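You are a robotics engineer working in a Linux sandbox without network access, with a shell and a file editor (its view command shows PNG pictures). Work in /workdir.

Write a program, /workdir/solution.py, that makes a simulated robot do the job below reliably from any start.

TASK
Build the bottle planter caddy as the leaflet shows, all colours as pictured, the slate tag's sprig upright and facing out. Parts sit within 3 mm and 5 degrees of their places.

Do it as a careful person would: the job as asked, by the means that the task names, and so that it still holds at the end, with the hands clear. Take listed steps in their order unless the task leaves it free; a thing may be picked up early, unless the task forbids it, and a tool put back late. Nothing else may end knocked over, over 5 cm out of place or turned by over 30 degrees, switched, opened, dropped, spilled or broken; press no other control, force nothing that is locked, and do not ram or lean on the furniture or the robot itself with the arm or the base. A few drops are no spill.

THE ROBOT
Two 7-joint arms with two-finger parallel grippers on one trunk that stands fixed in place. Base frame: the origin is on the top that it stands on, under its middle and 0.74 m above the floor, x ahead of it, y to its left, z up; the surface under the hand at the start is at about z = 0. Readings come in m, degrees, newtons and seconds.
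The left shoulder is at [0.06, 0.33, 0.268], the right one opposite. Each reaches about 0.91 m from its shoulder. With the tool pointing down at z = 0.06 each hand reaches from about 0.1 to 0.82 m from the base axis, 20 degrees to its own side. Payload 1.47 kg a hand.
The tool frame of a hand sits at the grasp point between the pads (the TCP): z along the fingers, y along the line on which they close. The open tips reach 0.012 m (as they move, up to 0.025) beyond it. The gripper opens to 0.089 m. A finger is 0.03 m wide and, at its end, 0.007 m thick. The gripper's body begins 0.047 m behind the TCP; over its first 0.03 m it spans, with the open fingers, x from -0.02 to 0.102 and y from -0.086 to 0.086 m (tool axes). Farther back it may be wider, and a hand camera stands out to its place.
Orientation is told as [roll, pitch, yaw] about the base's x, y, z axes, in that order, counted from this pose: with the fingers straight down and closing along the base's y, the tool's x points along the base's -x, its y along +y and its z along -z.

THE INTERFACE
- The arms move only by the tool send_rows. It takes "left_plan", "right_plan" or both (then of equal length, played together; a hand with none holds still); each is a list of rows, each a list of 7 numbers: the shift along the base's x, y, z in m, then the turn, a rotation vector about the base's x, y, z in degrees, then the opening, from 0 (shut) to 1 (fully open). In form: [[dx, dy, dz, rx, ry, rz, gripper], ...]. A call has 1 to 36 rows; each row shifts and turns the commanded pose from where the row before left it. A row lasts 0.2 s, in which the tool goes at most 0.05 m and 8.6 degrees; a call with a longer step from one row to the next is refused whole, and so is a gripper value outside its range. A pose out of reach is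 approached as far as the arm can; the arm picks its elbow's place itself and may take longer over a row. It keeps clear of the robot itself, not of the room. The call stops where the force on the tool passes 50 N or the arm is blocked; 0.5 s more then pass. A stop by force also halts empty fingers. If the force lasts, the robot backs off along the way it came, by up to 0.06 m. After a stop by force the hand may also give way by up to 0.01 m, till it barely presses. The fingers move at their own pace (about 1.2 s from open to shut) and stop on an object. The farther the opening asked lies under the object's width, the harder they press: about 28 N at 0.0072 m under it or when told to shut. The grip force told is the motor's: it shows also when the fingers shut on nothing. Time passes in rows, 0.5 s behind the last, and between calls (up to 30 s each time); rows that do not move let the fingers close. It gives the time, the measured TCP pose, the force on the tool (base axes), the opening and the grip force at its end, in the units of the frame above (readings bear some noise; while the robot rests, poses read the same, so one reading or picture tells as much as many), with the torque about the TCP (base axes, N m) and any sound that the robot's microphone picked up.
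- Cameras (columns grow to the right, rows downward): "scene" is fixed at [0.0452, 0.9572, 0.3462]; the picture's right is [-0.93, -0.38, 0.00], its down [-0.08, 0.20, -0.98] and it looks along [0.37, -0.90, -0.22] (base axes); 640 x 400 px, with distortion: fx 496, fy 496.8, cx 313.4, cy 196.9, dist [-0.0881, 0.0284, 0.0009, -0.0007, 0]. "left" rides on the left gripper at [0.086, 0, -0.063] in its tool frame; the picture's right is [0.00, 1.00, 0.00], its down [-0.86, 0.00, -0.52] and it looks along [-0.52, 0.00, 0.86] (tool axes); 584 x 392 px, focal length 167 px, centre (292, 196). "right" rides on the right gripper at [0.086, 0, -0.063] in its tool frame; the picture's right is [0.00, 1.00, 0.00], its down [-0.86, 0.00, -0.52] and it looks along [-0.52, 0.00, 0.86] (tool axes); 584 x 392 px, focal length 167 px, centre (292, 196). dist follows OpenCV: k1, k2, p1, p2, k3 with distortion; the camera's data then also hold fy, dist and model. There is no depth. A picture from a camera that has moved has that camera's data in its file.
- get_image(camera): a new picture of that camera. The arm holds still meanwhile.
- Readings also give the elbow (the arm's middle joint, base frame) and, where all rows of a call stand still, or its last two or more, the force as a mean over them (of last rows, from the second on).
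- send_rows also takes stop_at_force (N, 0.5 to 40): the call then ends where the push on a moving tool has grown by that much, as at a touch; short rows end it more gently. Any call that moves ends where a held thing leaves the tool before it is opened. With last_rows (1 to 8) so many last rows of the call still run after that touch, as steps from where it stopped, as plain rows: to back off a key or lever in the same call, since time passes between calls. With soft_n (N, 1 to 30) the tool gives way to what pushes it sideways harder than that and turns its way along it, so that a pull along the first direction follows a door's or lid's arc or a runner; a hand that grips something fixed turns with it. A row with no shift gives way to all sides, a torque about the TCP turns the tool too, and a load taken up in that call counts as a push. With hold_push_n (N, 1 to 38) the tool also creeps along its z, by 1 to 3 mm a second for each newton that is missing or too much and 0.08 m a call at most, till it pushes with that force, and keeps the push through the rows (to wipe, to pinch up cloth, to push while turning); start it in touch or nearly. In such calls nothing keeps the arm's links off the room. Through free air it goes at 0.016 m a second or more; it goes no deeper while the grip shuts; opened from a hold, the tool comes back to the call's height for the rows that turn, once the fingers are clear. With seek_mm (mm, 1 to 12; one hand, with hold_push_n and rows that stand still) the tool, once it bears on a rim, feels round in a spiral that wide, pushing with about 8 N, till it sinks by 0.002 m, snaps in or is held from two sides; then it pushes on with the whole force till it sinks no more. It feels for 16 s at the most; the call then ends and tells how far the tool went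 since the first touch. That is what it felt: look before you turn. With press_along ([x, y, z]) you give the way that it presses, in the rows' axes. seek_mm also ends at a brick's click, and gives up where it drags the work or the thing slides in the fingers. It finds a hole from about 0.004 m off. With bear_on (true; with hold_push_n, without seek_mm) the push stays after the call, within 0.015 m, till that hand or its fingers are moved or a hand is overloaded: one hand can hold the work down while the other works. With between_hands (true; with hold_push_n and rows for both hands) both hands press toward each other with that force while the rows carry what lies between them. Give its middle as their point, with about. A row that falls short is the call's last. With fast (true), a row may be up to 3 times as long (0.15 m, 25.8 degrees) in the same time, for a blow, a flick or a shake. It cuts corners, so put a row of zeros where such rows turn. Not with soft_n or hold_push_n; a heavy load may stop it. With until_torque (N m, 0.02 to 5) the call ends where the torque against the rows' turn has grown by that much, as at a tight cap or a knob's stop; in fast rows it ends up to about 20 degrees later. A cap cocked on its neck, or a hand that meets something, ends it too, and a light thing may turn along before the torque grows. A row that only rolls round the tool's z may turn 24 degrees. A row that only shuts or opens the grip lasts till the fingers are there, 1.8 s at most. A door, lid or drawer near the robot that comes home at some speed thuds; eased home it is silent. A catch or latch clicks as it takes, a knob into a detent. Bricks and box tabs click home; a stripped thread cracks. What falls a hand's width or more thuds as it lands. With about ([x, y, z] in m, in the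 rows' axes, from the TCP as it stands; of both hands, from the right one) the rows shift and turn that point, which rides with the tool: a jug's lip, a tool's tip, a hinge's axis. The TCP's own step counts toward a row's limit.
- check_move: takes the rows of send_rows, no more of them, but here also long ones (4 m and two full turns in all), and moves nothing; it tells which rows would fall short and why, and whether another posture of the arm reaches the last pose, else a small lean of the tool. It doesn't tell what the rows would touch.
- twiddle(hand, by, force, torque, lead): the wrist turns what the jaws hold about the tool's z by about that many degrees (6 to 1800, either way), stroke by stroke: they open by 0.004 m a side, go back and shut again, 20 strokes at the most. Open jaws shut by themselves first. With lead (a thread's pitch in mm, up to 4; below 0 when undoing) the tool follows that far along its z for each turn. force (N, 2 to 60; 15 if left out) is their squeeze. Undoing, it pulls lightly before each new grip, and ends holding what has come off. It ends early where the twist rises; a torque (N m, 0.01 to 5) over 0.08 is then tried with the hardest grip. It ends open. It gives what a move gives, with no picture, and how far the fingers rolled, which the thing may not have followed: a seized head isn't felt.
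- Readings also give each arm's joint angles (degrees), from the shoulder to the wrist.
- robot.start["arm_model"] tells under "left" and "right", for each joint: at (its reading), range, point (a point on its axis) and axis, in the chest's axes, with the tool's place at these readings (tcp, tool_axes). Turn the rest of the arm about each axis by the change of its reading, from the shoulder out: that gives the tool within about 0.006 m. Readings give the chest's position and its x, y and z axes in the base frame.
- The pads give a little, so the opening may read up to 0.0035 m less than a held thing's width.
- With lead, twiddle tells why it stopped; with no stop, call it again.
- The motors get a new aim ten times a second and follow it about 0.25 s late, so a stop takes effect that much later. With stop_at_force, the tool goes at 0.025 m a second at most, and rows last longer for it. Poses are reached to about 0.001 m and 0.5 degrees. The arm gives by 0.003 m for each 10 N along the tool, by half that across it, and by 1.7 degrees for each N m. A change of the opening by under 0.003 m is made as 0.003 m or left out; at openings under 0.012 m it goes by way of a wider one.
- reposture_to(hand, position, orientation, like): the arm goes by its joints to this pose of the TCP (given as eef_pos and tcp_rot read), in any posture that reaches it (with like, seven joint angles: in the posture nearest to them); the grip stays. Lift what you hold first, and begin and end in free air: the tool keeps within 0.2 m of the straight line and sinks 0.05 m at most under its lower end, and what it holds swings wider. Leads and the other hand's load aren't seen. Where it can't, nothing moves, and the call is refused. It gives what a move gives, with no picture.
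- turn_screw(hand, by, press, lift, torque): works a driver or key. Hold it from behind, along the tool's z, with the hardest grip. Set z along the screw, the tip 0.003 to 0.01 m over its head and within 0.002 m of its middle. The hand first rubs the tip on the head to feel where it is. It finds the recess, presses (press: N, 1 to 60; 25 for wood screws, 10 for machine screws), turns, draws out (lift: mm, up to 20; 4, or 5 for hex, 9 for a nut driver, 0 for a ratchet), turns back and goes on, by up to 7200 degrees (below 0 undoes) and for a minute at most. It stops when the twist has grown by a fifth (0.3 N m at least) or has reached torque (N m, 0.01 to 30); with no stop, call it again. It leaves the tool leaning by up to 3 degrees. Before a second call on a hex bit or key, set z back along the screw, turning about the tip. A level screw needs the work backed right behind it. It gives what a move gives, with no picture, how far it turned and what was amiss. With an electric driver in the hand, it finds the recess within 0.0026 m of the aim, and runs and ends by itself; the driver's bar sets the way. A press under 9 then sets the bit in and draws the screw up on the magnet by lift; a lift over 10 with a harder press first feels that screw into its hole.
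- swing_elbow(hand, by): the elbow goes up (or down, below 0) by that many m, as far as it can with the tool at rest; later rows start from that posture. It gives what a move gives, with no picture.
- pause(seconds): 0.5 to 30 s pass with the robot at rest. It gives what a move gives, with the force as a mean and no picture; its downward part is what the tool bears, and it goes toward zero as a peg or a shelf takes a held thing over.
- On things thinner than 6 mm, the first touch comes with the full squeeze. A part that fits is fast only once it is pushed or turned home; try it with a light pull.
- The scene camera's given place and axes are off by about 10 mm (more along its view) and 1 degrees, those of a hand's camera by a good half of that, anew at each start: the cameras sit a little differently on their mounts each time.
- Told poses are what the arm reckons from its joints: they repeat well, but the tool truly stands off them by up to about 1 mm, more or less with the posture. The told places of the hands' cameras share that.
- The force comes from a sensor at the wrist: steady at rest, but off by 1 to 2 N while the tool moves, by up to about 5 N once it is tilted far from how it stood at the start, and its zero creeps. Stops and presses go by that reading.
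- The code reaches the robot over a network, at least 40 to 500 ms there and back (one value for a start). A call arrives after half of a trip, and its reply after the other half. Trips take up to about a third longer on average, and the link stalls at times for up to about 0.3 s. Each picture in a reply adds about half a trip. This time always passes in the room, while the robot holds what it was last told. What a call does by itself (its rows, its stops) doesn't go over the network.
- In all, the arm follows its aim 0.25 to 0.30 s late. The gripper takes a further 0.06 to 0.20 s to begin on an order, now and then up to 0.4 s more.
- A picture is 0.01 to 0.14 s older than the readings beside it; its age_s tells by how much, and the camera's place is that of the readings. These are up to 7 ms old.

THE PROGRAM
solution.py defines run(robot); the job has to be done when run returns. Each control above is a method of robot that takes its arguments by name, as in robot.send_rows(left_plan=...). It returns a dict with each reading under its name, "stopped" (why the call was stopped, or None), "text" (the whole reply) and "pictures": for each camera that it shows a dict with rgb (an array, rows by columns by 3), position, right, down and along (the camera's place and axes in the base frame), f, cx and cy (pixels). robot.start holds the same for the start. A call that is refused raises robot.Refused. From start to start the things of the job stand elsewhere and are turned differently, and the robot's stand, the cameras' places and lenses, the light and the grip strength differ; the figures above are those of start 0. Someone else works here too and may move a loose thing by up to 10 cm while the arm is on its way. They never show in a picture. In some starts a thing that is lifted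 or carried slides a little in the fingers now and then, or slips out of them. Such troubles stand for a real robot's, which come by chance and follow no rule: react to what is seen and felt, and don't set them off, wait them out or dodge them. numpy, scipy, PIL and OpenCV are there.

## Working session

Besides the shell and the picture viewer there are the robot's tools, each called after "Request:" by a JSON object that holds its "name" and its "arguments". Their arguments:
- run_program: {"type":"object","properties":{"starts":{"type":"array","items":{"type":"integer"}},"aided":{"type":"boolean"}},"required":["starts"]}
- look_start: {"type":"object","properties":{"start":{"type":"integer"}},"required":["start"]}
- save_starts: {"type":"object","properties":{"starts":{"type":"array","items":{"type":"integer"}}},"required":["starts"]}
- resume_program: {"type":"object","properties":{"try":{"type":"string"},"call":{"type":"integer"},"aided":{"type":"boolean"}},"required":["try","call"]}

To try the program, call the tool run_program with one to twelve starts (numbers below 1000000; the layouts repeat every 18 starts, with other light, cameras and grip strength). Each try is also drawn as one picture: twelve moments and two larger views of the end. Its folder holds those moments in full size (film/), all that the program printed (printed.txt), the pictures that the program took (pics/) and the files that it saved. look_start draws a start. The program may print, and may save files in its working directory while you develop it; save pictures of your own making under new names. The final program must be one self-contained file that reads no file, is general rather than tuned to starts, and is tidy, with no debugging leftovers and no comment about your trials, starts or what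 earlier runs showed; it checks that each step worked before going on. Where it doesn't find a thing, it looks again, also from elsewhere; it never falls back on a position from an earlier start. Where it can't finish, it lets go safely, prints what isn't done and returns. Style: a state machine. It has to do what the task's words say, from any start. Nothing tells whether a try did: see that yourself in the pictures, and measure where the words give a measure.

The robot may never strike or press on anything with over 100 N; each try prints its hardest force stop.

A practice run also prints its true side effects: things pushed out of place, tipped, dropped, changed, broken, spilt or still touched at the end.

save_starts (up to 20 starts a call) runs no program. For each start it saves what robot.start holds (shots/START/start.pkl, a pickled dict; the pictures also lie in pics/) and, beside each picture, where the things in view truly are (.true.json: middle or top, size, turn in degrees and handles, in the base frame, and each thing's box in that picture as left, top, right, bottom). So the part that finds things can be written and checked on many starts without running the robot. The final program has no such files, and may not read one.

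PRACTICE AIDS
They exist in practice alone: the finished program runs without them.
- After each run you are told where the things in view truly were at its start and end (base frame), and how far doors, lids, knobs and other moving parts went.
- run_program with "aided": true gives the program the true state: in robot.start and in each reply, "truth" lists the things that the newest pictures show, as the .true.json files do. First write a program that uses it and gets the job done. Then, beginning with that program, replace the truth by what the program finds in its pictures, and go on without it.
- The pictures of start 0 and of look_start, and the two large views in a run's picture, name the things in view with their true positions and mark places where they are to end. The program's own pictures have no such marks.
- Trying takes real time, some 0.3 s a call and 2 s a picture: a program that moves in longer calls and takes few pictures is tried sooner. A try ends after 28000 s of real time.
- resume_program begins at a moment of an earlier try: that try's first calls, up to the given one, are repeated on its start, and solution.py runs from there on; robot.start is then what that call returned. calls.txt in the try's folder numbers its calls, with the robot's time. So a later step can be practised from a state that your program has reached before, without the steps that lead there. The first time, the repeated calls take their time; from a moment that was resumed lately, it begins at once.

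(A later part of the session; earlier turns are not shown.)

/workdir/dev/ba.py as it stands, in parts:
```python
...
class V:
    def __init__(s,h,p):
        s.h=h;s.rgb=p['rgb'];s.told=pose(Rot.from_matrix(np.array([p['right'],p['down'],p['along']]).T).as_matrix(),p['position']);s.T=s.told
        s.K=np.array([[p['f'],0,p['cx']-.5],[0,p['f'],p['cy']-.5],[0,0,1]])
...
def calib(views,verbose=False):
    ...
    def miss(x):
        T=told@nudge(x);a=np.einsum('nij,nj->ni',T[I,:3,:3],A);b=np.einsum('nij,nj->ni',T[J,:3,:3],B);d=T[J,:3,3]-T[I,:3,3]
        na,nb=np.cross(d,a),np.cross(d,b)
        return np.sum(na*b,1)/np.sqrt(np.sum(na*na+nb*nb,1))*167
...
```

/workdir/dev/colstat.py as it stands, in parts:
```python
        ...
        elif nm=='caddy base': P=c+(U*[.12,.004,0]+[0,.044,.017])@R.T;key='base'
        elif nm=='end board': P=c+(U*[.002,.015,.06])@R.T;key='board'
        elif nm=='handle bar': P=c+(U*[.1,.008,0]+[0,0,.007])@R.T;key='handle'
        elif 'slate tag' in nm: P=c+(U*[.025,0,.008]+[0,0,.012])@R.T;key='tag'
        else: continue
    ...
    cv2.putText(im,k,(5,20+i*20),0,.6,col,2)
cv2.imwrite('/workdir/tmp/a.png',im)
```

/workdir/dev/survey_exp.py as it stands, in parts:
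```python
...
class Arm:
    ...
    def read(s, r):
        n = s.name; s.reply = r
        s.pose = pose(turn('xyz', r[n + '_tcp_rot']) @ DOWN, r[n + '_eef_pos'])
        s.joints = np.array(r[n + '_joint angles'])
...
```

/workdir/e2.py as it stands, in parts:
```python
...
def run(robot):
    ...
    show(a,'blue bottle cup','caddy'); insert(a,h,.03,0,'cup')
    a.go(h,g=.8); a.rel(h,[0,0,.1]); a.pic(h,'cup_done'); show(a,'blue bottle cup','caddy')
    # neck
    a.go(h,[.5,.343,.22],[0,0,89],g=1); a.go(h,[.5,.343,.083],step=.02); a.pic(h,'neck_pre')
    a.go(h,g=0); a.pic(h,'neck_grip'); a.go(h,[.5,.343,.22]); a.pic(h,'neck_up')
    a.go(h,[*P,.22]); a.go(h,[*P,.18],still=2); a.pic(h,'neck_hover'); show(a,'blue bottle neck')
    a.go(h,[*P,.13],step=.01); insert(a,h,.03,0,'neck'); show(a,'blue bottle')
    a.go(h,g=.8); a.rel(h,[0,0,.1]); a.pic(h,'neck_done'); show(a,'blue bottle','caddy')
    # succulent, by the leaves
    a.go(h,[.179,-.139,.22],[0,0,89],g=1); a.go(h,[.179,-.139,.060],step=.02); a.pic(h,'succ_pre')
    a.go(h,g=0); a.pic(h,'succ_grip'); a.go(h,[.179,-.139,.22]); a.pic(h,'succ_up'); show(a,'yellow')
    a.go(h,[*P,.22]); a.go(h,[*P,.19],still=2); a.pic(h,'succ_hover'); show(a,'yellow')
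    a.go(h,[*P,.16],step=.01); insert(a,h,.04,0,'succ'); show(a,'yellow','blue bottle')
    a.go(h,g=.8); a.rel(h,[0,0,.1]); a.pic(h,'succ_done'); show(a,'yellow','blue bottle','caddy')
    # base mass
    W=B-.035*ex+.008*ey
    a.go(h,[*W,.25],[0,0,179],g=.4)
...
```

```bash
cd /workdir
cat > dev/p1_geometry.py <<'EOF'
"""Builds the bottle planter caddy with two arms, guided by the hand cameras.

The job is a state machine (class Job).  It surveys the table, then takes the leaflet's steps
in order; each part is planned for, looked at, gripped, carried, seated and checked.
Lengths are in metres and angles in degrees.  A pose is a 4 x 4 matrix in the robot's base frame.
"""
import itertools

import cv2
import numpy as np
from scipy import ndimage
from scipy.optimize import least_squares
from scipy.spatial.transform import Rotation

MM = 0.001
UP = np.array([0.0, 0.0, 1.0])


# ---------------------------------------------------------------------------------- poses

def pose(rotation=np.eye(3), place=(0, 0, 0)):
    result = np.eye(4)
    result[:3, :3], result[:3, 3] = rotation, place
    return result


def shift(x, y, z):
    return pose(place=(x, y, z))


def turn(axes, degrees):
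    return pose(Rotation.from_euler(axes, degrees, degrees=True).as_matrix())


def nudge(step):
    """The pose for a shift and a rotation vector (radians)."""
    return pose(Rotation.from_rotvec(step[3:]).as_matrix(), step[:3])


def difference(start, end):
    """The shift and the rotation vector (radians) from one pose to another, in base axes."""
    return np.r_[end[:3, 3] - start[:3, 3], Rotation.from_matrix(end[:3, :3] @ start[:3, :3].T).as_rotvec()]


def apply(frame, points):
    return points @ np.swapaxes(frame[..., :3, :3], -1, -2) + frame[..., None, :3, 3]


def unit(vectors):
    return vectors / np.maximum(np.linalg.norm(vectors, axis=-1, keepdims=True), 1e-12)


def angle_between(a, b):
    return np.degrees(np.arccos(np.clip(np.sum(unit(a) * unit(b), -1), -1, 1)))


inverse = np.linalg.inv
TOOL_DOWN = turn('y', 180)


# --------------------------------------------------------------------------------- solids

def line(start, end, pitch=4 * MM):
    """Samples of a straight edge: rows of a point and its tangent."""
    start, end = np.asarray(start, float), np.asarray(end, float)
    count = int(np.clip(np.linalg.norm(end - start) / pitch, 2, 30))
    along = (np.arange(count)[:, None] + 1) / (count + 1)
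    return np.c_[start + along * (end - start), np.tile(unit(end - start), (count, 1))]


def circle(x, y, z, radius, count=36):
    angle = np.arange(count) * 2 * np.pi / count
    cos, sin = np.cos(angle), np.sin(angle)
    return np.c_[x + radius * cos, y + radius * sin, z + 0 * cos, -sin, cos, 0 * cos]


def rectangle(x, y, z, length, width):
    corners = [(x + i * length / 2, y + j * width / 2, z) for i, j in ((1, 1), (-1, 1), (-1, -1), (1, -1))]
    return np.vstack([line(corners[i - 1], corners[i]) for i in range(4)])


class Box:
    """A block between two corners, given in millimetres."""

    def __init__(self, corner, opposite):
        self.low, self.high = np.sort([corner, opposite], axis=0) * MM
        self.corners = np.array(list(itertools.product(*zip(self.low, self.high))))

    def distance(self, points):
        beyond = np.maximum(self.low - points, points - self.high)
        return np.linalg.norm(np.maximum(beyond, 0), axis=-1) + np.minimum(beyond.max(-1), 0)

    def skin(self, pitch):
        steps = [np.linspace(a, b, int((b - a) / pitch) + 2) for a, b in zip(self.low, self.high)]
        points = np.array(list(itertools.product(*steps)))
        return points[self.distance(points) > -1e-6]

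    def edges(self):
        return np.vstack([line(a, b) for a, b in itertools.combinations(self.corners, 2) if np.sum(a != b) == 1])

    def limbs(self, eye):
        return np.zeros((0, 6))


class Cone:
    """A cylinder or truncated cone round the z axis, given in millimetres."""

    def __init__(self, bottom, bottom_radius, top, top_radius):
        self.z, self.radius = np.array([bottom, top]) * MM, np.array([bottom_radius, top_radius]) * MM
        self.slope = (top_radius - bottom_radius) / (top - bottom)
        self.corners = np.vstack([circle(0, 0, z, r, 24)[:, :3] for z, r in zip(self.z, self.radius)])

    def radius_at(self, z):
        return self.radius[0] + self.slope * (z - self.z[0])

    def distance(self, points):
        z = points[..., 2]
        side = (np.hypot(points[..., 0], points[..., 1]) - self.radius_at(z)) / np.hypot(1, self.slope)
        end = np.maximum(self.z[0] - z, z - self.z[1])
        return np.where(np.minimum(side, end) > 0, np.hypot(side, end), np.maximum(side, end))

    def skin(self, pitch):
        levels = np.linspace(*self.z, int(np.ptp(self.z) / pitch) + 2)
        return np.vstack([circle(0, 0, z, self.radius_at(z), 12)[:, :3] for z in levels])

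    def limbs(self, eye):
        """The two lines along which the side turns away from the eye."""
        ratio = self.radius_at(eye[2]) / max(np.hypot(eye[0], eye[1]), 1e-6)
        if abs(ratio) > 0.9:
            return np.zeros((0, 6))
        angles = np.arctan2(eye[1], eye[0]) + np.array([-1, 1]) * np.arccos(ratio)
        return np.vstack([line(*[(r * np.cos(a), r * np.sin(a), z) for z, r in zip(self.z, self.radius)])
                          for a in angles])


class Shape:
    """A rigid body: convex solids, and the sharp edges that a camera can see on it."""

    def __init__(self, solids, edges=(np.zeros((0, 6)),), pitch=12 * MM):
        self.solids, self.edges = solids, np.vstack(edges)
        self.corners = np.vstack([solid.corners for solid in solids])
        self.skin = np.vstack([solid.skin(pitch) for solid in solids])
        self.middle = (self.corners.min(0) + self.corners.max(0)) / 2
        self.size = np.linalg.norm(self.corners - self.middle, axis=1).max()

    def distance(self, points):
        return np.min([solid.distance(points) for solid in self.solids], axis=0)

    def outline(self, eye):
        """The edge samples that the body itself does not hide from the eye."""
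        samples = np.vstack([self.edges] + [solid.limbs(eye) for solid in self.solids])
        steps = np.array([2, 4, 7, 11, 16, 22, 30, 40, 52])[:, None, None] * MM
        depth = self.distance(samples[:, :3] + steps * unit(eye - samples[:, :3])).min(0)
        return samples[depth > -0.2 * MM]


# ---------------------------------------------------------------------------- the gripper

FULL_OPENING = 89 * MM
FINGER_HALF_WIDTH = 15 * MM
HAND_BODY = [Box((-24, -53, -47), (30, 53, -77)), Box((-37, -53, -77), (37, 53, -150)),
             Box((75, -16, -62), (113, 16, -99)), Box((37, -16, -95), (100, 16, -135)),
             Box((-42, -42, -150), (42, 42, -230))]


def tip_reach(width):
    """How far the fingertips stand beyond the TCP at this opening."""
    return np.interp(width, np.array([0, 30, 54, 66, 78, 89]) * MM, np.array([25, 24.5, 22, 20, 16.5, 12]) * MM)


def fingers(width):
    """The solids of both fingers with their links, in the tool frame."""
    pad, tip = width / 2 / MM, tip_reach(width) / MM
    pieces = ((15, 0, 8, 0, 12), (15, 0, 12, 12, 40), (16, 0, 20, 40, 50), (16, 0, 29, 50, 62), (9, 8, 46, 56, 90))
    return [Box((-half, side * (pad + inner), tip - low), (half, side * (pad + outer), tip - high))
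            for side in (1, -1) for half, inner, outer, low, high in pieces]


EOF
cat > dev/p2_kit.py <<'EOF'
# -------------------------------------------------------------------------------- the kit
# Each part has its origin in the middle of its foot, with z up as it stands in the caddy.

BASE_TOP, BASE_FLOOR = 34 * MM, 14 * MM
POCKETS = [(x * MM, 8 * MM) for x in (-70, 0, 70)]
MORTISES = [(x * MM, 0.0) for x in (-122, 122)]
TAG_SLOT = (0.0, -39 * MM)
RACK_FLOOR = 12 * MM
NECK_ABOVE_CUP, PLANT_ABOVE_NECK, BOARD_SHOULDER = 20 * MM, 48.5 * MM, 185 * MM

# A colour: log(red / green), log(blue / green) and log brightness against the table, then how far
# it may stray in saturation, hue and brightness.
COLOURS = {
    'green glass': (-1.7, -1.4, -1.1, 1.0, 0.35, 1.1),
    'amber glass': (1.3, -1.7, -0.4, 0.9, 0.75, 0.9),
    'blue glass': (-0.8, 1.45, -0.6, 0.9, 0.45, 1.2),
    'green plant': (-0.55, -1.1, -2.8, 0.7, 0.35, 1.2),
    'purple plant': (0.95, 0.85, -3.1, 0.7, 0.45, 1.3),
    'yellow plant': (0.45, -1.7, -2.2, 0.8, 0.3, 1.1),
    'light wood': (0.35, -0.28, 0.0, 0.25, 0.12, 0.8),
    'wood': (0.6, -0.8, -0.9, 0.55, 0.2, 1.1),
    'walnut': (0.22, 0.1, -0.7, 0.16, 0.2, 0.8),
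    'slate': (0.03, 0.12, -2.2, 0.35, 0.25, 1.2),
}


class Kind:
    """What the parts of one kind share.

    rests: the stable poses, before any turn about the vertical.
    twins: the turns that leave the part looking the same.
    """

    def __init__(self, name, shape, rests, twins):
        self.name, self.shape, self.twins = name, shape, np.array(twins)
        self.rests = [self.resting(turn('xy', tilt), level) for tilt, level in rests]
        self.round = len(twins) > 4

    def resting(self, tilt, level):
        return shift(0, 0, level - apply(tilt, self.shape.corners)[:, 2].min()) @ tilt


def block_shape(boxes, marks=()):
    return Shape(boxes, [box.edges() for box in boxes] + list(marks))


def rim(height):
    return [circle(0, 0, height * MM, 27 * MM), circle(0, 0, height * MM, 24 * MM)]


ANY_TURN = [turn('z', angle) for angle in range(0, 360, 10)]
HALF_TURN = [np.eye(4), turn('z', 180)]
STANDING, IN_RACK = ((0, 0), 0), ((0, 0), RACK_FLOOR)

BASE = Kind('base', Shape([Box((-140, -52, 0), (140, 52, 34))],
                          [rectangle(0, 0, BASE_TOP, 280 * MM, 104 * MM), rectangle(*TAG_SLOT, BASE_TOP, 61.2 * MM, 5.8 * MM)]
                          + [circle(*at, BASE_TOP, 27.75 * MM) for at in POCKETS]
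                          + [rectangle(*at, BASE_TOP, 12.6 * MM, 44.6 * MM) for at in MORTISES]),
            [STANDING], [np.eye(4)])
CUP = Kind('cup', Shape([Cone(0, 27, 70, 27)], rim(70) + [circle(0, 0, 0, 27 * MM)]),
           [STANDING, ((0, 90), 0)], ANY_TURN)
NECK = Kind('neck', Shape([Cone(0, 11, 30, 11), Cone(30, 11, 55, 27), Cone(55, 27, 80, 27)],
                          rim(80) + [circle(0, 0, 0, 11 * MM, 12)]),
            [STANDING, IN_RACK, ((0, 73.8), 0)], ANY_TURN)
PLANT = Kind('succulent', Shape([Cone(0, 19, 36, 20.5), Cone(36, 23, 48, 23), Cone(48, 23, 60, 12)],
                                [circle(0, 0, 0, 19 * MM), circle(0, 0, 46 * MM, 23 * MM)]),
             [STANDING, ((0, 80), 0)], ANY_TURN)
TAG = Kind('tag', block_shape([Box((-30, -2.5, 0), (30, 2.5, 50))]),
           [IN_RACK, ((90, 0), 0)], [np.eye(4)])
BOARD = Kind('end board', block_shape([Box((-6, -22, 0), (6, 22, 185)), Box((-6, -8, 185), (6, 8, 205))]),
             [IN_RACK, ((0, 90), 0)], HALF_TURN)
HANDLE = Kind('handle', block_shape([Box((-140, -16, 0), (140, 16, 14))],
                                    [rectangle(*at, 14 * MM, 12.8 * MM, 16.8 * MM) for at in MORTISES]),
              [IN_RACK, STANDING], HALF_TURN)


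class Part:
    """One part of the kit: where it is (None while unknown) and its seat in the base's frame."""

    def __init__(self, name, kind, colour, seat=None):
        self.name, self.kind, self.colour, self.seat = name, kind, colour, seat
        self.shape = kind.shape
        self.pose = None
        self.seated = False

    def middle(self):
        return apply(self.pose, self.shape.middle[None])[0]


def leaflet_parts():
    """The parts in the leaflet's order.  Colours run from left to right as seen from the tag."""
    glasses, plants = ('green', 'amber', 'blue'), ('green', 'purple', 'yellow')
    neck_level = BASE_FLOOR + NECK_ABOVE_CUP
    rows = ((CUP, glasses, 'glass', BASE_FLOOR), (NECK, glasses, 'glass', neck_level),
            (PLANT, plants, 'plant', neck_level + PLANT_ABOVE_NECK))
    parts = [Part('base', BASE, 'light wood')]
    for kind, hues, stuff, level in rows:
        parts += [Part(f'{hue} {kind.name}', kind, f'{hue} {stuff}', shift(*at, level)) for hue, at in zip(hues, POCKETS)]
    parts.append(Part('slate tag', TAG, 'slate', shift(*TAG_SLOT, BASE_FLOOR)))
    parts += [Part(f'{side} end board', BOARD, 'wood', shift(*at, BASE_FLOOR)) for side, at in zip(('left', 'right'), MORTISES)]
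    parts.append(Part('handle', HANDLE, 'walnut', shift(0, 0, BASE_FLOOR + BOARD_SHOULDER)))
    return parts


EOF
cat > dev/p3_vision.py <<'EOF'
# ------------------------------------------------------------------------------- pictures

class Camera:
    """A hand camera: how it truly sits against its told place, and its colour cast."""

    def __init__(self):
        self.error = np.eye(4)
        self.cast = np.zeros(3, np.float32)


class View:
    """One picture, with the tool's pose and the fingers' opening when it was taken."""

    def __init__(self, camera, picture, tool, width):
        self.camera, self.rgb, self.tool, self.width = camera, picture['rgb'], tool, width
        axes = Rotation.from_matrix(np.array([picture[key] for key in ('right', 'down', 'along')]).T)
        self.told = pose(axes.as_matrix(), picture['position'])
        self.lens = np.array([[picture['f'], 0, picture['cx'] - 0.5], [0, picture['f'], picture['cy'] - 0.5], [0, 0, 1]])
        self.light = ((self.rgb / 255.0) ** 2.2).astype(np.float32)
        self.smooth = cv2.GaussianBlur(self.light, (0, 0), 0.7) + 0.002

    @property
    def pose(self):
        return self.told @ self.camera.error

    @property
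    def eye(self):
        return self.pose[:3, 3]

    def project(self, points):
        """Pixels and depths of points in the base frame."""
        scaled = apply(inverse(self.pose), points) @ self.lens.T
        return scaled[..., :2] / np.maximum(scaled[..., 2:], 0.01), scaled[..., 2]

    def homography(self, origin, across, down):
        """Maps the cells of a plane, given by its origin and two steps, to pixels."""
        return self.lens @ self.pose[:3, :3].T @ np.array([across, down, origin - self.eye]).T

    def silhouette(self, solids, frame, margin=0):
        mask = np.zeros(self.rgb.shape[:2], np.uint8)
        for solid in solids:
            pixels, depth = self.project(apply(frame, solid.corners))
            if depth.max() > 0.02:
                cv2.fillConvexPoly(mask, cv2.convexHull(np.int32(pixels * 8)), 1, shift=3)
        return cv2.dilate(mask, np.ones((2 * margin + 1,) * 2, np.uint8)) > 0

    def clear(self, blockers=()):
        """The pixels that neither the gripper nor one of the given parts covers."""
        covered = self.silhouette(fingers(self.width) + HAND_BODY[:1], self.tool, 3)
        for part in blockers:
            covered |= self.silhouette(part.shape.solids, part.pose, 2)
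        return ~covered

    def table_light(self):
        """The log colours of the brighter pixels that lie where the table is."""
        grid = np.mgrid[0.04:0.5:0.01, -0.35:0.35:0.01, 0:1].reshape(3, -1).T + (0, self.eye[1], 0)
        pixels = self.project(grid)[0]
        colours = np.log(sample(self.smooth, pixels[sample(self.clear(), pixels)]))
        return colours[colours[:, 1] >= np.percentile(colours[:, 1], 55)] if len(colours) else np.zeros((1, 3))

    def likeness(self, colour):
        """How well each pixel matches one of COLOURS, from 0 to 1."""
        red, blue, bright, saturation_spread, hue_spread, bright_spread = COLOURS[colour]
        logs = np.log(self.smooth) - self.camera.cast - max(float(np.median(self.table_light()[:, 1])), -1.6)
        u, v = logs[..., 0] - logs[..., 1] - red, logs[..., 2] - logs[..., 1] - blue
        cos, sin = unit(np.array([red, blue])).tolist()
        stray = (((u * cos + v * sin) / saturation_spread) ** 2 + ((v * cos - u * sin) / hue_spread) ** 2
                 + ((logs.max(2) - bright) / bright_spread) ** 2)
        return 1 / (1 + stray ** 3)


def sample(image, pixels):
    """The image's values at the nearest pixels; zero outside it."""
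    columns, rows = np.rint(pixels).astype(int).T
    inside = (columns >= 0) & (columns < image.shape[1]) & (rows >= 0) & (rows < image.shape[0])
    values = np.zeros((len(pixels), *image.shape[2:]), image.dtype)
    values[inside] = image[rows[inside], columns[inside]]
    return values


def warp(image, homography, size):
    """Resamples a picture on a plane.  What lies behind the camera comes out as zero."""
    result = cv2.warpPerspective(image, homography, size, flags=cv2.WARP_INVERSE_MAP | cv2.INTER_LINEAR)
    a, b, c = homography[2]
    result[a * np.arange(size[0]) + c < -b * np.arange(size[1])[:, None]] = 0
    return result


def balance_colour(camera, views):
    """Takes the camera's colour cast from the table, which is nearly white."""
    casts = []
    for view in views:
        colours = view.table_light()
        colours = colours[colours.max(1) < -0.05]
        if len(colours) > 50:
            casts.append(np.median(colours - colours[:, 1:2], axis=0))
    if casts:
        camera.cast = np.median(casts, axis=0).astype(np.float32)


def calibrate_on_features(camera, views):
    """Finds the camera's mounting error at which the rays to matching features meet."""
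    sift, cell, cells = cv2.SIFT_create(700, contrastThreshold=0.015, enable_precise_upscale=True), 2 * MM, 440
    features = []
    for view in views:
        plane = view.homography(np.r_[view.eye[:2] - cells * cell / 2, 0], (cell, 0, 0), (0, cell, 0))
        free = cv2.erode(np.uint8(view.clear()), np.ones((15, 15)), borderValue=0)
        grey = warp(cv2.cvtColor(view.rgb, cv2.COLOR_RGB2GRAY), plane, (cells, cells))
        keys, looks = sift.detectAndCompute(grey, warp(free, plane, (cells, cells)))
        if len(keys) > 10:
            rays = np.array([(*key.pt, 1) for key in keys]) @ (inverse(view.lens) @ plane).T
            features.append((view, unit(rays), looks))
    matches = [(one.told, other.told, rays[best.queryIdx], other_rays[best.trainIdx])
               for (one, rays, looks), (other, other_rays, other_looks) in itertools.combinations(features, 2)
               if np.linalg.norm(one.eye - other.eye) < 0.33
               for best, second in cv2.BFMatcher().knnMatch(looks, other_looks, k=2)
               if best.distance < 0.75 * second.distance]
    if len(matches) < 100:
        return
    first, second, first_rays, second_rays = map(np.array, zip(*matches))

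    def misses(error):
        a, b = first @ nudge(error), second @ nudge(error)
        ray_a, ray_b = np.einsum('nij,nj->ni', a[:, :3, :3], first_rays), np.einsum('nij,nj->ni', b[:, :3, :3], second_rays)
        normal_a, normal_b = (np.cross(b[:, :3, 3] - a[:, :3, 3], ray) for ray in (ray_a, ray_b))
        return views[0].lens[0, 0] * np.sum(normal_a * ray_b, 1) / np.sqrt(np.sum(normal_a ** 2 + normal_b ** 2, 1))

    error = np.zeros(6)
    for pixels in (3, 1, 0.4, 0.2):
        error = least_squares(misses, error, loss='cauchy', f_scale=pixels, x_scale=0.01).x
    camera.error = nudge(error)


# ------------------------------------------------------------------------- finding a part

CELL = 3 * MM


class Area:
    """A grid of square cells on the table; rows run along x and columns along y."""

    def __init__(self, low, high, cell=CELL):
        self.low, self.cell = np.array(low, float), cell
        self.counts = tuple(int(n) for n in np.ceil((np.array(high) - self.low) / cell))
        self.x, self.y = self.low[:, None, None] + np.indices(self.counts) * cell

    def picture(self, view, image, height):
        plane = view.homography(np.r_[self.low, height], (0, self.cell, 0), (self.cell, 0, 0))
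        return warp(image, plane, self.counts[::-1])

    def points(self, height):
        return np.dstack([self.x, self.y, np.full(self.counts, height)])


class ColourCloud:
    """For each place in an area, the share of the views that show a given colour there."""

    def __init__(self, views, colour, area, blockers=()):
        self.area, self.layers, self.sources = area, {}, []
        for view in views:
            away = np.hypot(area.x - view.eye[0], area.y - view.eye[1]) / view.eye[2]
            if away.min() < 1:
                clear = np.float32(view.clear(blockers))
                self.sources.append((view, np.dstack([view.likeness(colour) * clear, clear]),
                                     np.float32(np.exp(-(away / 0.7) ** 2))[..., None]))

    def layer(self, height):
        key = round(height / (2 * MM))
        if key not in self.layers:
            total = np.zeros((*self.area.counts, 2), np.float32)
            for view, image, weight in self.sources:
                total += self.area.picture(view, image, key * 2 * MM) * weight
            self.layers[key] = (total[..., 0] / (total[..., 1] + 0.05)) ** 2
        return self.layers[key]


def stencil(kind, frame, height):
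    """A kernel for one level of a posed part: positive inside it and negative just outside."""
    reach = np.ceil((kind.shape.size + 15 * MM) / CELL) * CELL
    points = apply(inverse(frame), Area((-reach, -reach), (reach + CELL / 2,) * 2).points(height))
    distance = kind.shape.distance(points)
    inside, outside = distance < 0.5 * MM, (distance > 4 * MM) & (distance < 13 * MM)
    if kind is BASE:
        holes = np.any([np.hypot(points[..., 0] - x, points[..., 1] - y) < 26 * MM for x, y in POCKETS], axis=0)
        inside, outside = inside & ~holes, outside | holes
    return np.float32(inside / max(inside.sum(), 1) - outside / max(outside.sum(), 1))


def proposals(kind, cloud, rests, count):
    """The poses, best first, at which the part's shape matches the colour cloud."""
    found = []
    for rest in rests:
        middle = apply(rest, kind.shape.middle[None])[0]
        rest = shift(-middle[0], -middle[1], 0) @ rest
        heights = apply(rest, kind.shape.corners)[:, 2]
        top, tall = heights.max() - MM, np.ptp(heights)
        upright = abs(rest[2, 2]) > 0.99
        levels = ([top] if tall < 0.04 or upright and kind in (CUP, NECK) else top - tall * np.array([0.15, 0.35, 0.55]))
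        step = 360 if kind.round and upright else 4 if kind.shape.size > 0.12 else 12
        best, best_yaw = np.full(cloud.area.counts, -1.0), np.zeros(cloud.area.counts)
        for yaw in range(0, 180 if len(kind.twins) == 2 and upright else 360, step):
            frame = turn('z', yaw) @ rest
            score = np.mean([cv2.filter2D(cloud.layer(z), -1, stencil(kind, frame, z), borderType=cv2.BORDER_CONSTANT)
                             for z in levels], axis=0)
            best_yaw[score > best] = yaw
            best = np.maximum(best, score)
        peaks = np.argwhere((best == ndimage.maximum_filter(best, 13)) & (best > 0.06))
        for cell in sorted(map(tuple, peaks), key=lambda cell: -best[cell])[:count]:
            found.append((best[cell], shift(cloud.area.x[cell], cloud.area.y[cell], 0) @ turn('z', best_yaw[cell]) @ rest))
    return sorted(found, key=lambda item: -item[0])


# ------------------------------------------------------------------------ measuring a part

def edge_equations(view, clear, shape, frame, window):
    """Looks for each model edge in the picture, within a window across it.

    Returns the edge points, how many pixels each moves across its edge for a shift of the point,
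    how many pixels the edge that was found lies off, and how distinct it is (0 to 1).
    """
    samples = shape.outline(apply(inverse(frame), view.eye[None])[0])
    points, tangents = apply(frame, samples[:, :3]), samples[:, 3:] @ frame[:3, :3].T
    pixels, depth = view.project(points)
    seen = sample(clear, pixels) & (depth > 0.03) & (angle_between(tangents, points - view.eye) % 170 > 10)
    points, tangents, pixels, depth = points[seen], tangents[seen], pixels[seen], depth[seen]
    if not len(points):
        return np.zeros((0, 3)), np.zeros((0, 3)), np.zeros(0), np.zeros(0)
    along = unit(view.project(points + 0.1 * MM * tangents)[0] - pixels)
    across = np.c_[-along[:, 1], along[:, 0]]
    slopes = np.stack([np.sum((view.project(points + 0.01 * MM * axis)[0] - pixels) * across, 1)
                       for axis in np.eye(3)], 1) / (0.01 * MM)
    reach = np.clip(window * np.linalg.norm(slopes, axis=1), 1.2, 14)[:, None]
    offsets = np.arange(-np.ceil(reach.max()) - 2, np.ceil(reach.max()) + 2.1, 0.25)
    probes = np.float32(pixels[:, None] + offsets[:, None] * across[:, None])
    profile = sum(cv2.remap(view.light, np.float32(probes + side * along[:, None]), None, cv2.INTER_CUBIC,
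                            borderMode=cv2.BORDER_REPLICATE) for side in (-1, 0, 1)) / 3
    steep = np.linalg.norm(ndimage.gaussian_filter1d(profile, 2.2, axis=1, order=1), axis=2)
    contrast = 4 * steep / (np.linalg.norm(ndimage.gaussian_filter1d(profile, 4, axis=1), axis=2) + 0.03)
    distinct = contrast ** 2 / (contrast ** 2 + 0.1 ** 2)
    peak = (steep >= np.roll(steep, 1, 1)) & (steep >= np.roll(steep, -1, 1)) & (np.abs(offsets) <= reach)
    merit = peak * distinct * np.exp(-0.5 * (offsets / reach) ** 2)
    rows, best = np.arange(len(points)), np.clip(merit.argmax(1), 1, len(offsets) - 2)
    before, at, after = (steep[rows, best + i] for i in (-1, 0, 1))
    found = offsets[best] + 0.125 * (before - after) / np.minimum(before - 2 * at + after, -1e-9)
    return points, slopes, found, np.where(merit.max(1) > 0, distinct[rows, best], 0)


def fit(shape, frame, views, spread, window=5 * MM, blockers=(), axes=np.eye(3), cameras=(), camera_spread=None):
    """Refines a pose until the shape's edges lie on those in the pictures.

    spread tells how far the pose may plausibly be off: three shifts (mm) and three turns (degrees)
    along the given axes.  The mounts of the listed cameras are refined too.
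    Returns the pose and the share of the edge samples that the pictures confirm.
    """
    scale = np.array([MM] * 3 + [np.pi / 180] * 3)
    stiffness = np.concatenate([1 / (np.array(s) * scale) ** 2 for s in [spread] + [camera_spread] * len(cameras)])
    moved, support = np.zeros(len(stiffness)), 0.0
    clears = [view.clear([part for part in blockers if hides(part, view, shape, frame)]) for view in views]
    for width in np.r_[np.geomspace(window, 0.7 * MM, 5), 0.7 * MM]:
        pivot = apply(frame, shape.middle[None])[0]
        jacobians, misses, weights, scales = [], [], [], []
        for view, clear in zip(views, clears):
            points, slopes, found, distinct = edge_equations(view, clear, shape, frame, width)
            blocks = [slopes @ axes, np.cross(points - pivot, slopes) @ axes]
            for camera in cameras:
                own = -view.pose[:3, :3] * (view.camera is camera)
                blocks += [slopes @ own, np.cross(points - view.eye, slopes) @ own]
            jacobians.append(np.hstack(blocks))
            misses.append(found)
            weights.append(distinct)
            scales.append(np.maximum(0.3, 0.3 * width * np.linalg.norm(slopes, axis=1)))
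        if sum(map(len, misses)) < 12:
            return frame, 0.0
        jacobian, miss, weight, tolerance = map(np.concatenate, (jacobians, misses, weights, scales))
        step = np.zeros(len(stiffness))
        for attempt in range(6):
            loose = tolerance * (3 if attempt < 2 else 1)
            trust = weight / (loose ** 2 + (miss - jacobian @ step) ** 2) / 6
            step = np.linalg.solve(jacobian.T @ (trust[:, None] * jacobian) + np.diag(stiffness),
                                   jacobian.T @ (trust * miss) - stiffness * moved)
        moved += step
        frame = shift(*pivot) @ nudge(np.r_[axes @ step[:3], axes @ step[3:6]]) @ shift(*-pivot) @ frame
        for i, camera in enumerate(cameras, 1):
            camera.error = camera.error @ nudge(step[6 * i:6 * i + 6])
        support = np.mean(weight * (np.abs(miss - jacobian @ step) < 0.7))
    return frame, support


def hides(part, view, shape, frame):
    """Whether the part lies between the camera and some of the shape."""
    if part.pose is None:
        return False
    targets = apply(frame, shape.skin[::7])
    steps = np.arange(0.01, 0.25, 0.008)[:, None, None]
    rays = targets + steps * unit(view.eye - targets)
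    return part.shape.distance(apply(inverse(part.pose), rays)).min() < 0


def colour_match(part, frame, views, blockers=()):
    """The share of the part's colour inside its silhouette, less that just outside it."""
    sums = np.zeros((2, 2))
    for view in views:
        clear = view.clear([other for other in blockers if hides(other, view, part.shape, frame)])
        inside = view.silhouette(part.shape.solids, frame)
        band = ndimage.binary_dilation(inside, iterations=5) & ~ndimage.binary_dilation(inside)
        likeness = view.likeness(part.colour)
        sums += [(likeness[mask & clear].sum(), np.sum(mask & clear)) for mask in (inside, band)]
    shares = sums[:, 0] / np.maximum(sums[:, 1], 30)
    return shares[0] - shares[1]


def best_views(views, point, count):
    """The views that show a point from nearest by."""
    showing = [view for view in views if view.project(point[None])[1][0] > 0.03
               and sample(view.clear(), view.project(point[None])[0])[0]]
    return sorted(showing, key=lambda view: np.linalg.norm(view.eye - point))[:count]


EOF
cat > dev/lib.py <<'EOF'
"""offline helpers"""
import glob,pickle,time,sys,os
D=os.path.dirname(os.path.abspath(__file__))
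for f in sorted(glob.glob(D+'/p[0-9]_*.py')): exec(compile(open(f).read(),f,'exec'))
np.set_printoptions(precision=2,suppress=True,linewidth=170)
def load(n):
    f=sorted(glob.glob(f'/workdir/runs/00[89]_start{n}/survey.pkl')+glob.glob(f'/workdir/runs/010_start{n}/survey.pkl'))[-1]
    st,L=pickle.load(open(f,'rb'));T={}
    for h,p,l,t in L:
        for x in t or []:
            if 'size' in x and 'centre' in x: T[(x['name'],tuple(x['centre']))]=x
    cams={h:Camera() for h in('left','right')}
    V=[View(cams[h],p,shift(*l[h+'_eef_pos'])@turn('xyz',l[h+'_tcp_rot'])@TOOL_DOWN,l[h+'_grip_width']) for h,p,l,t in L]
    return st,cams,V,list(T.values())
def truth_of(T,part):
    w=part.name.split();k={'base':'caddy base','cup':w[0]+' bottle cup','neck':w[0]+' bottle neck','succulent':part.name,'tag':'engraved slate tag','board':'end board','handle':'handle bar'}[w[-1]]
    return [t for t in T if t['name']==k]
def draw(view,items,sc=2):
    im=cv2.resize(view.rgb,None,fx=sc,fy=sc,interpolation=cv2.INTER_CUBIC)
    for shape,frame in items:
        s=shape.outline(apply(inverse(frame),view.eye[None])[0]);u,d=view.project(apply(frame,s[:,:3]))
        for p in u[d>.02]: cv2.circle(im,(int((p[0]+.5)*sc),int((p[1]+.5)*sc)),1 if sc>2 else 0,(255,0,255),-1)
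    return im
def save(ims,cols,name='a'):
    ims=list(ims)
    while len(ims)%cols: ims.append(ims[0]*0)
    cv2.imwrite(f'/workdir/tmp/{name}.png',np.vstack([np.hstack(ims[i:i+cols]) for i in range(0,len(ims),cols)])[...,::-1])
EOF
cat > dev/t1.py <<'EOF'
from lib import *
for n in map(int,sys.argv[1:]):
    st,cams,V,T=load(n);t0=time.time()
    for c in cams.values():
        own=[v for v in V if v.camera is c];calibrate_on_features(c,own);balance_colour(c,own)
    area=Area((-.03,-.5),(.72,1.0));parts=leaflet_parts();clouds={}
    print('==',n,round(time.time()-t0,1))
    for p in parts:
        if p.name=='right end board': continue
        t0=time.time()
        if p.colour not in clouds: clouds={p.colour:ColourCloud(V,p.colour,area)}
        pr=proposals(p.kind,clouds[p.colour],p.kind.rests,3)
        tr=truth_of(T,p);out=[]
        for s,f in pr[:5]:
            m=apply(f,p.shape.middle[None])[0];e=min(np.linalg.norm(m-t['centre']) for t in tr)*1e3 if tr else -1
            out.append('%.2f(%s%.0f)'%(s,'' if f[2,2]>.9 else 'L',e))
        print('  ',p.name,' '.join(out),'%.1fs'%(time.time()-t0))
EOF
cd dev && python3 t1.py 14 4
```

```text
== 14 1.6
   base 0.42(2) 0.28(70) 0.26(71) 1.2s
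   green cup 0.44(1) 0.20(292) 0.18(L12) 1.4s
   amber cup 0.11(2) 0.07(L8) 1.3s
   blue cup 0.43(1) 0.24(341) 0.17(L14) 1.3s
   green neck 0.35(290) 0.33(L314) 0.32(L283) 0.23(289) 0.22(4) 1.4s
   amber neck 0.12(L372) 0.12(L408) 0.09(378) 0.06(376) 1.4s
   blue neck 0.42(1) 0.36(338) 0.36(12) 0.30(L351) 0.30(L366) 1.4s
   green succulent 0.42(1) 0.36(L9) 1.5s
   purple succulent 0.54(2) 0.49(L10) 1.4s
   yellow succulent 0.41(1) 0.37(L10) 1.5s
   slate tag 0.29(L390) 0.28(L407) 0.26(L431) 0.25(380) 0.25(311) 1.5s
   left end board 0.23(5) 0.19(2) 0.14(483) 1.3s
   handle 0.36(3) 0.32(12) 1.4s
== 4 2.0
   base 0.48(1) 0.29(70) 0.28(70) 1.2s
   green cup 0.42(185) 0.20(L206) 0.20(0) 0.07(L9) 1.3s
   amber cup 0.27(3) 0.17(217) 0.14(L21) 0.06(L210) 1.4s
   blue cup 0.52(287) 0.40(1) 0.26(L300) 0.16(L9) 1.3s
   green neck 0.42(3) 0.36(L43) 0.34(17) 0.17(179) 0.12(L161) 1.5s
   amber neck 0.25(203) 0.25(L248) 0.24(L225) 0.21(196) 0.20(4) 1.4s
   blue neck 0.52(3) 0.43(15) 0.40(L37) 0.39(L35) 0.38(L19) 1.6s
   green succulent 0.54(2) 0.48(L11) 1.6s
   purple succulent 0.53(2) 0.47(L10) 1.4s
   yellow succulent 0.46(2) 0.41(L12) 1.5s
   slate tag 0.33(2) 0.22(284) 0.20(L337) 0.19(620) 0.15(L355) 1.6s
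   left end board 0.32(3) 0.24(3) 0.17(438) 1.4s
   handle 0.28(3) 0.22(13) 0.18(922) 0.18(921) 0.18(922) 1.5s
```

```bash
cd /workdir/dev && cat > colstat2.py <<'EOF'
from lib import *
rng=np.random.default_rng(0);S={};cal={}
for n in range(15):
    st,cams,V,T=load(n)
    for h,c in cams.items():
        own=[v for v in V if v.camera is c];calibrate_on_features(c,own);balance_colour(c,own);cal[n,h]=(c.error,c.cast)
    for v in V:
        lin=v.smooth*np.exp(-v.camera.cast-max(float(np.median(v.table_light()[:,1])),-1.6));clear=v.clear()
        def add(key,P):
            u=v.project(P)[0];x=sample(lin,u[sample(clear,u)])
            if len(x): S.setdefault(key,[]).append(x)
        add('all',np.c_[rng.uniform(0,.7,200),v.eye[1]+rng.uniform(-.3,.3,200),np.zeros(200)])
        for t in T:
            nm=t['name'];c=np.array(t['centre']);R=turn('z',t['yaw'])[:3,:3];U=rng.uniform(-1,1,(14,3))
            if np.linalg.norm(v.eye[:2]-c[:2])>.28: continue
            if 'bottle' in nm and 'rack' not in nm: add(nm.split()[0]+' glass',c+U*[.015,.015,0]*(1 if t['tilt']<10 else .5)+[0,0,(t['foot_top_z'][1]-c[2])*(t['tilt']<10)])
            elif 'succ' in nm: add(nm.split()[0]+' plant',c+U*[.012,.012,.003]+[0,0,.02])
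            elif nm=='caddy base': add('light wood',c+(U*[.12,.004,0]+[0,.044,.017])@R.T)
            elif nm=='end board': add('wood',c+(U*[.002,.015,.06])@R.T)
            elif nm=='handle bar': add('walnut',c+(U*[.1,.008,0]+[0,0,.007])@R.T)
            elif 'slate tag' in nm: add('slate',c+(U*[.025,0,.008]+[0,0,.012])@R.T)
pickle.dump(cal,open('/workdir/tmp/cal.pkl','wb'));pickle.dump(S,open('/workdir/tmp/S.pkl','wb'))
EOF
python3 colstat2.py; cat > colstat3.py <<'EOF'
from lib import *
S=pickle.load(open('/workdir/tmp/S.pkl','rb'))
im=np.full((900,1800,3),255,np.uint8)
cols={'all':(200,200,200),'green glass':(0,200,0),'amber glass':(0,140,255),'blue glass':(255,0,0),'green plant':(0,90,0),'purple plant':(150,0,150),'yellow plant':(0,170,170),'light wood':(120,120,255),'wood':(20,60,140),'walnut':(255,0,255),'slate':(0,0,0)}
for i,(k,col) in enumerate(cols.items()):
    x=np.vstack(S[k]);m=x.max(1,keepdims=True);l=np.log(x+.15*m);f=np.c_[l[:,0]-l[:,1],l[:,2]-l[:,1],np.log(m[:,0])]
    c=np.median(f,0);d=unit(c[:2]);g=np.c_[(f-c)[:,:2]@d,(f-c)[:,:2]@[-d[1],d[0]],(f-c)[:,2]]
    print(k,len(x),c,np.percentile(g,[10,90],axis=0).T.round(2).tolist())
    for a in f[::max(1,len(f)//(20000 if k=='all' else 1200))]:
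        cv2.circle(im,(int(450+a[0]*240),int(400-a[1]*240)),1,col,-1)
        cv2.circle(im,(int(1350+np.arctan2(a[1],a[0])*140),int(150-a[2]*150)),1,col,-1)
    cv2.putText(im,k,(5,20+i*20),0,.6,col,2)
cv2.imwrite('/workdir/tmp/a.png',im)
EOF
python3 colstat3.py
```

```text
all 69113 [ 0.01  0.   -0.6 ] [[-0.03, 0.21], [-0.24, 0.28], [-1.47, 0.79]]
green glass 2467 [-1.18 -1.04 -1.32] [[-0.73, 0.4], [-0.09, 0.06], [-0.65, 0.62]]
amber glass 2621 [ 0.88 -0.83 -0.57] [[-0.44, 0.14], [-0.16, 0.11], [-0.6, 0.6]]
blue glass 2308 [-0.39  1.13 -0.63] [[-0.5, 0.11], [-0.06, 0.08], [-0.6, 0.58]]
green plant 1507 [-0.45 -0.82 -3.14] [[-0.28, 0.22], [-0.1, 0.07], [-0.88, 0.86]]
purple plant 1284 [ 0.72  0.65 -3.18] [[-0.3, 0.21], [-0.07, 0.09], [-0.85, 0.69]]
yellow plant 1439 [ 0.38 -1.05 -2.37] [[-0.23, 0.17], [-0.1, 0.1], [-0.81, 0.78]]
light wood 1763 [ 0.28 -0.2  -0.45] [[-0.07, 0.09], [-0.07, 0.06], [-0.38, 0.43]]
wood 3267 [ 0.53 -0.61 -1.65] [[-0.22, 0.19], [-0.03, 0.08], [-0.61, 0.58]]
walnut 1922 [ 0.16  0.12 -1.19] [[-0.04, 0.05], [-0.15, 0.11], [-0.54, 0.64]]
slate 1268 [ 0.03  0.13 -1.78] [[-0.2, 0.07], [-0.18, 0.09], [-1.42, 0.56]]
```

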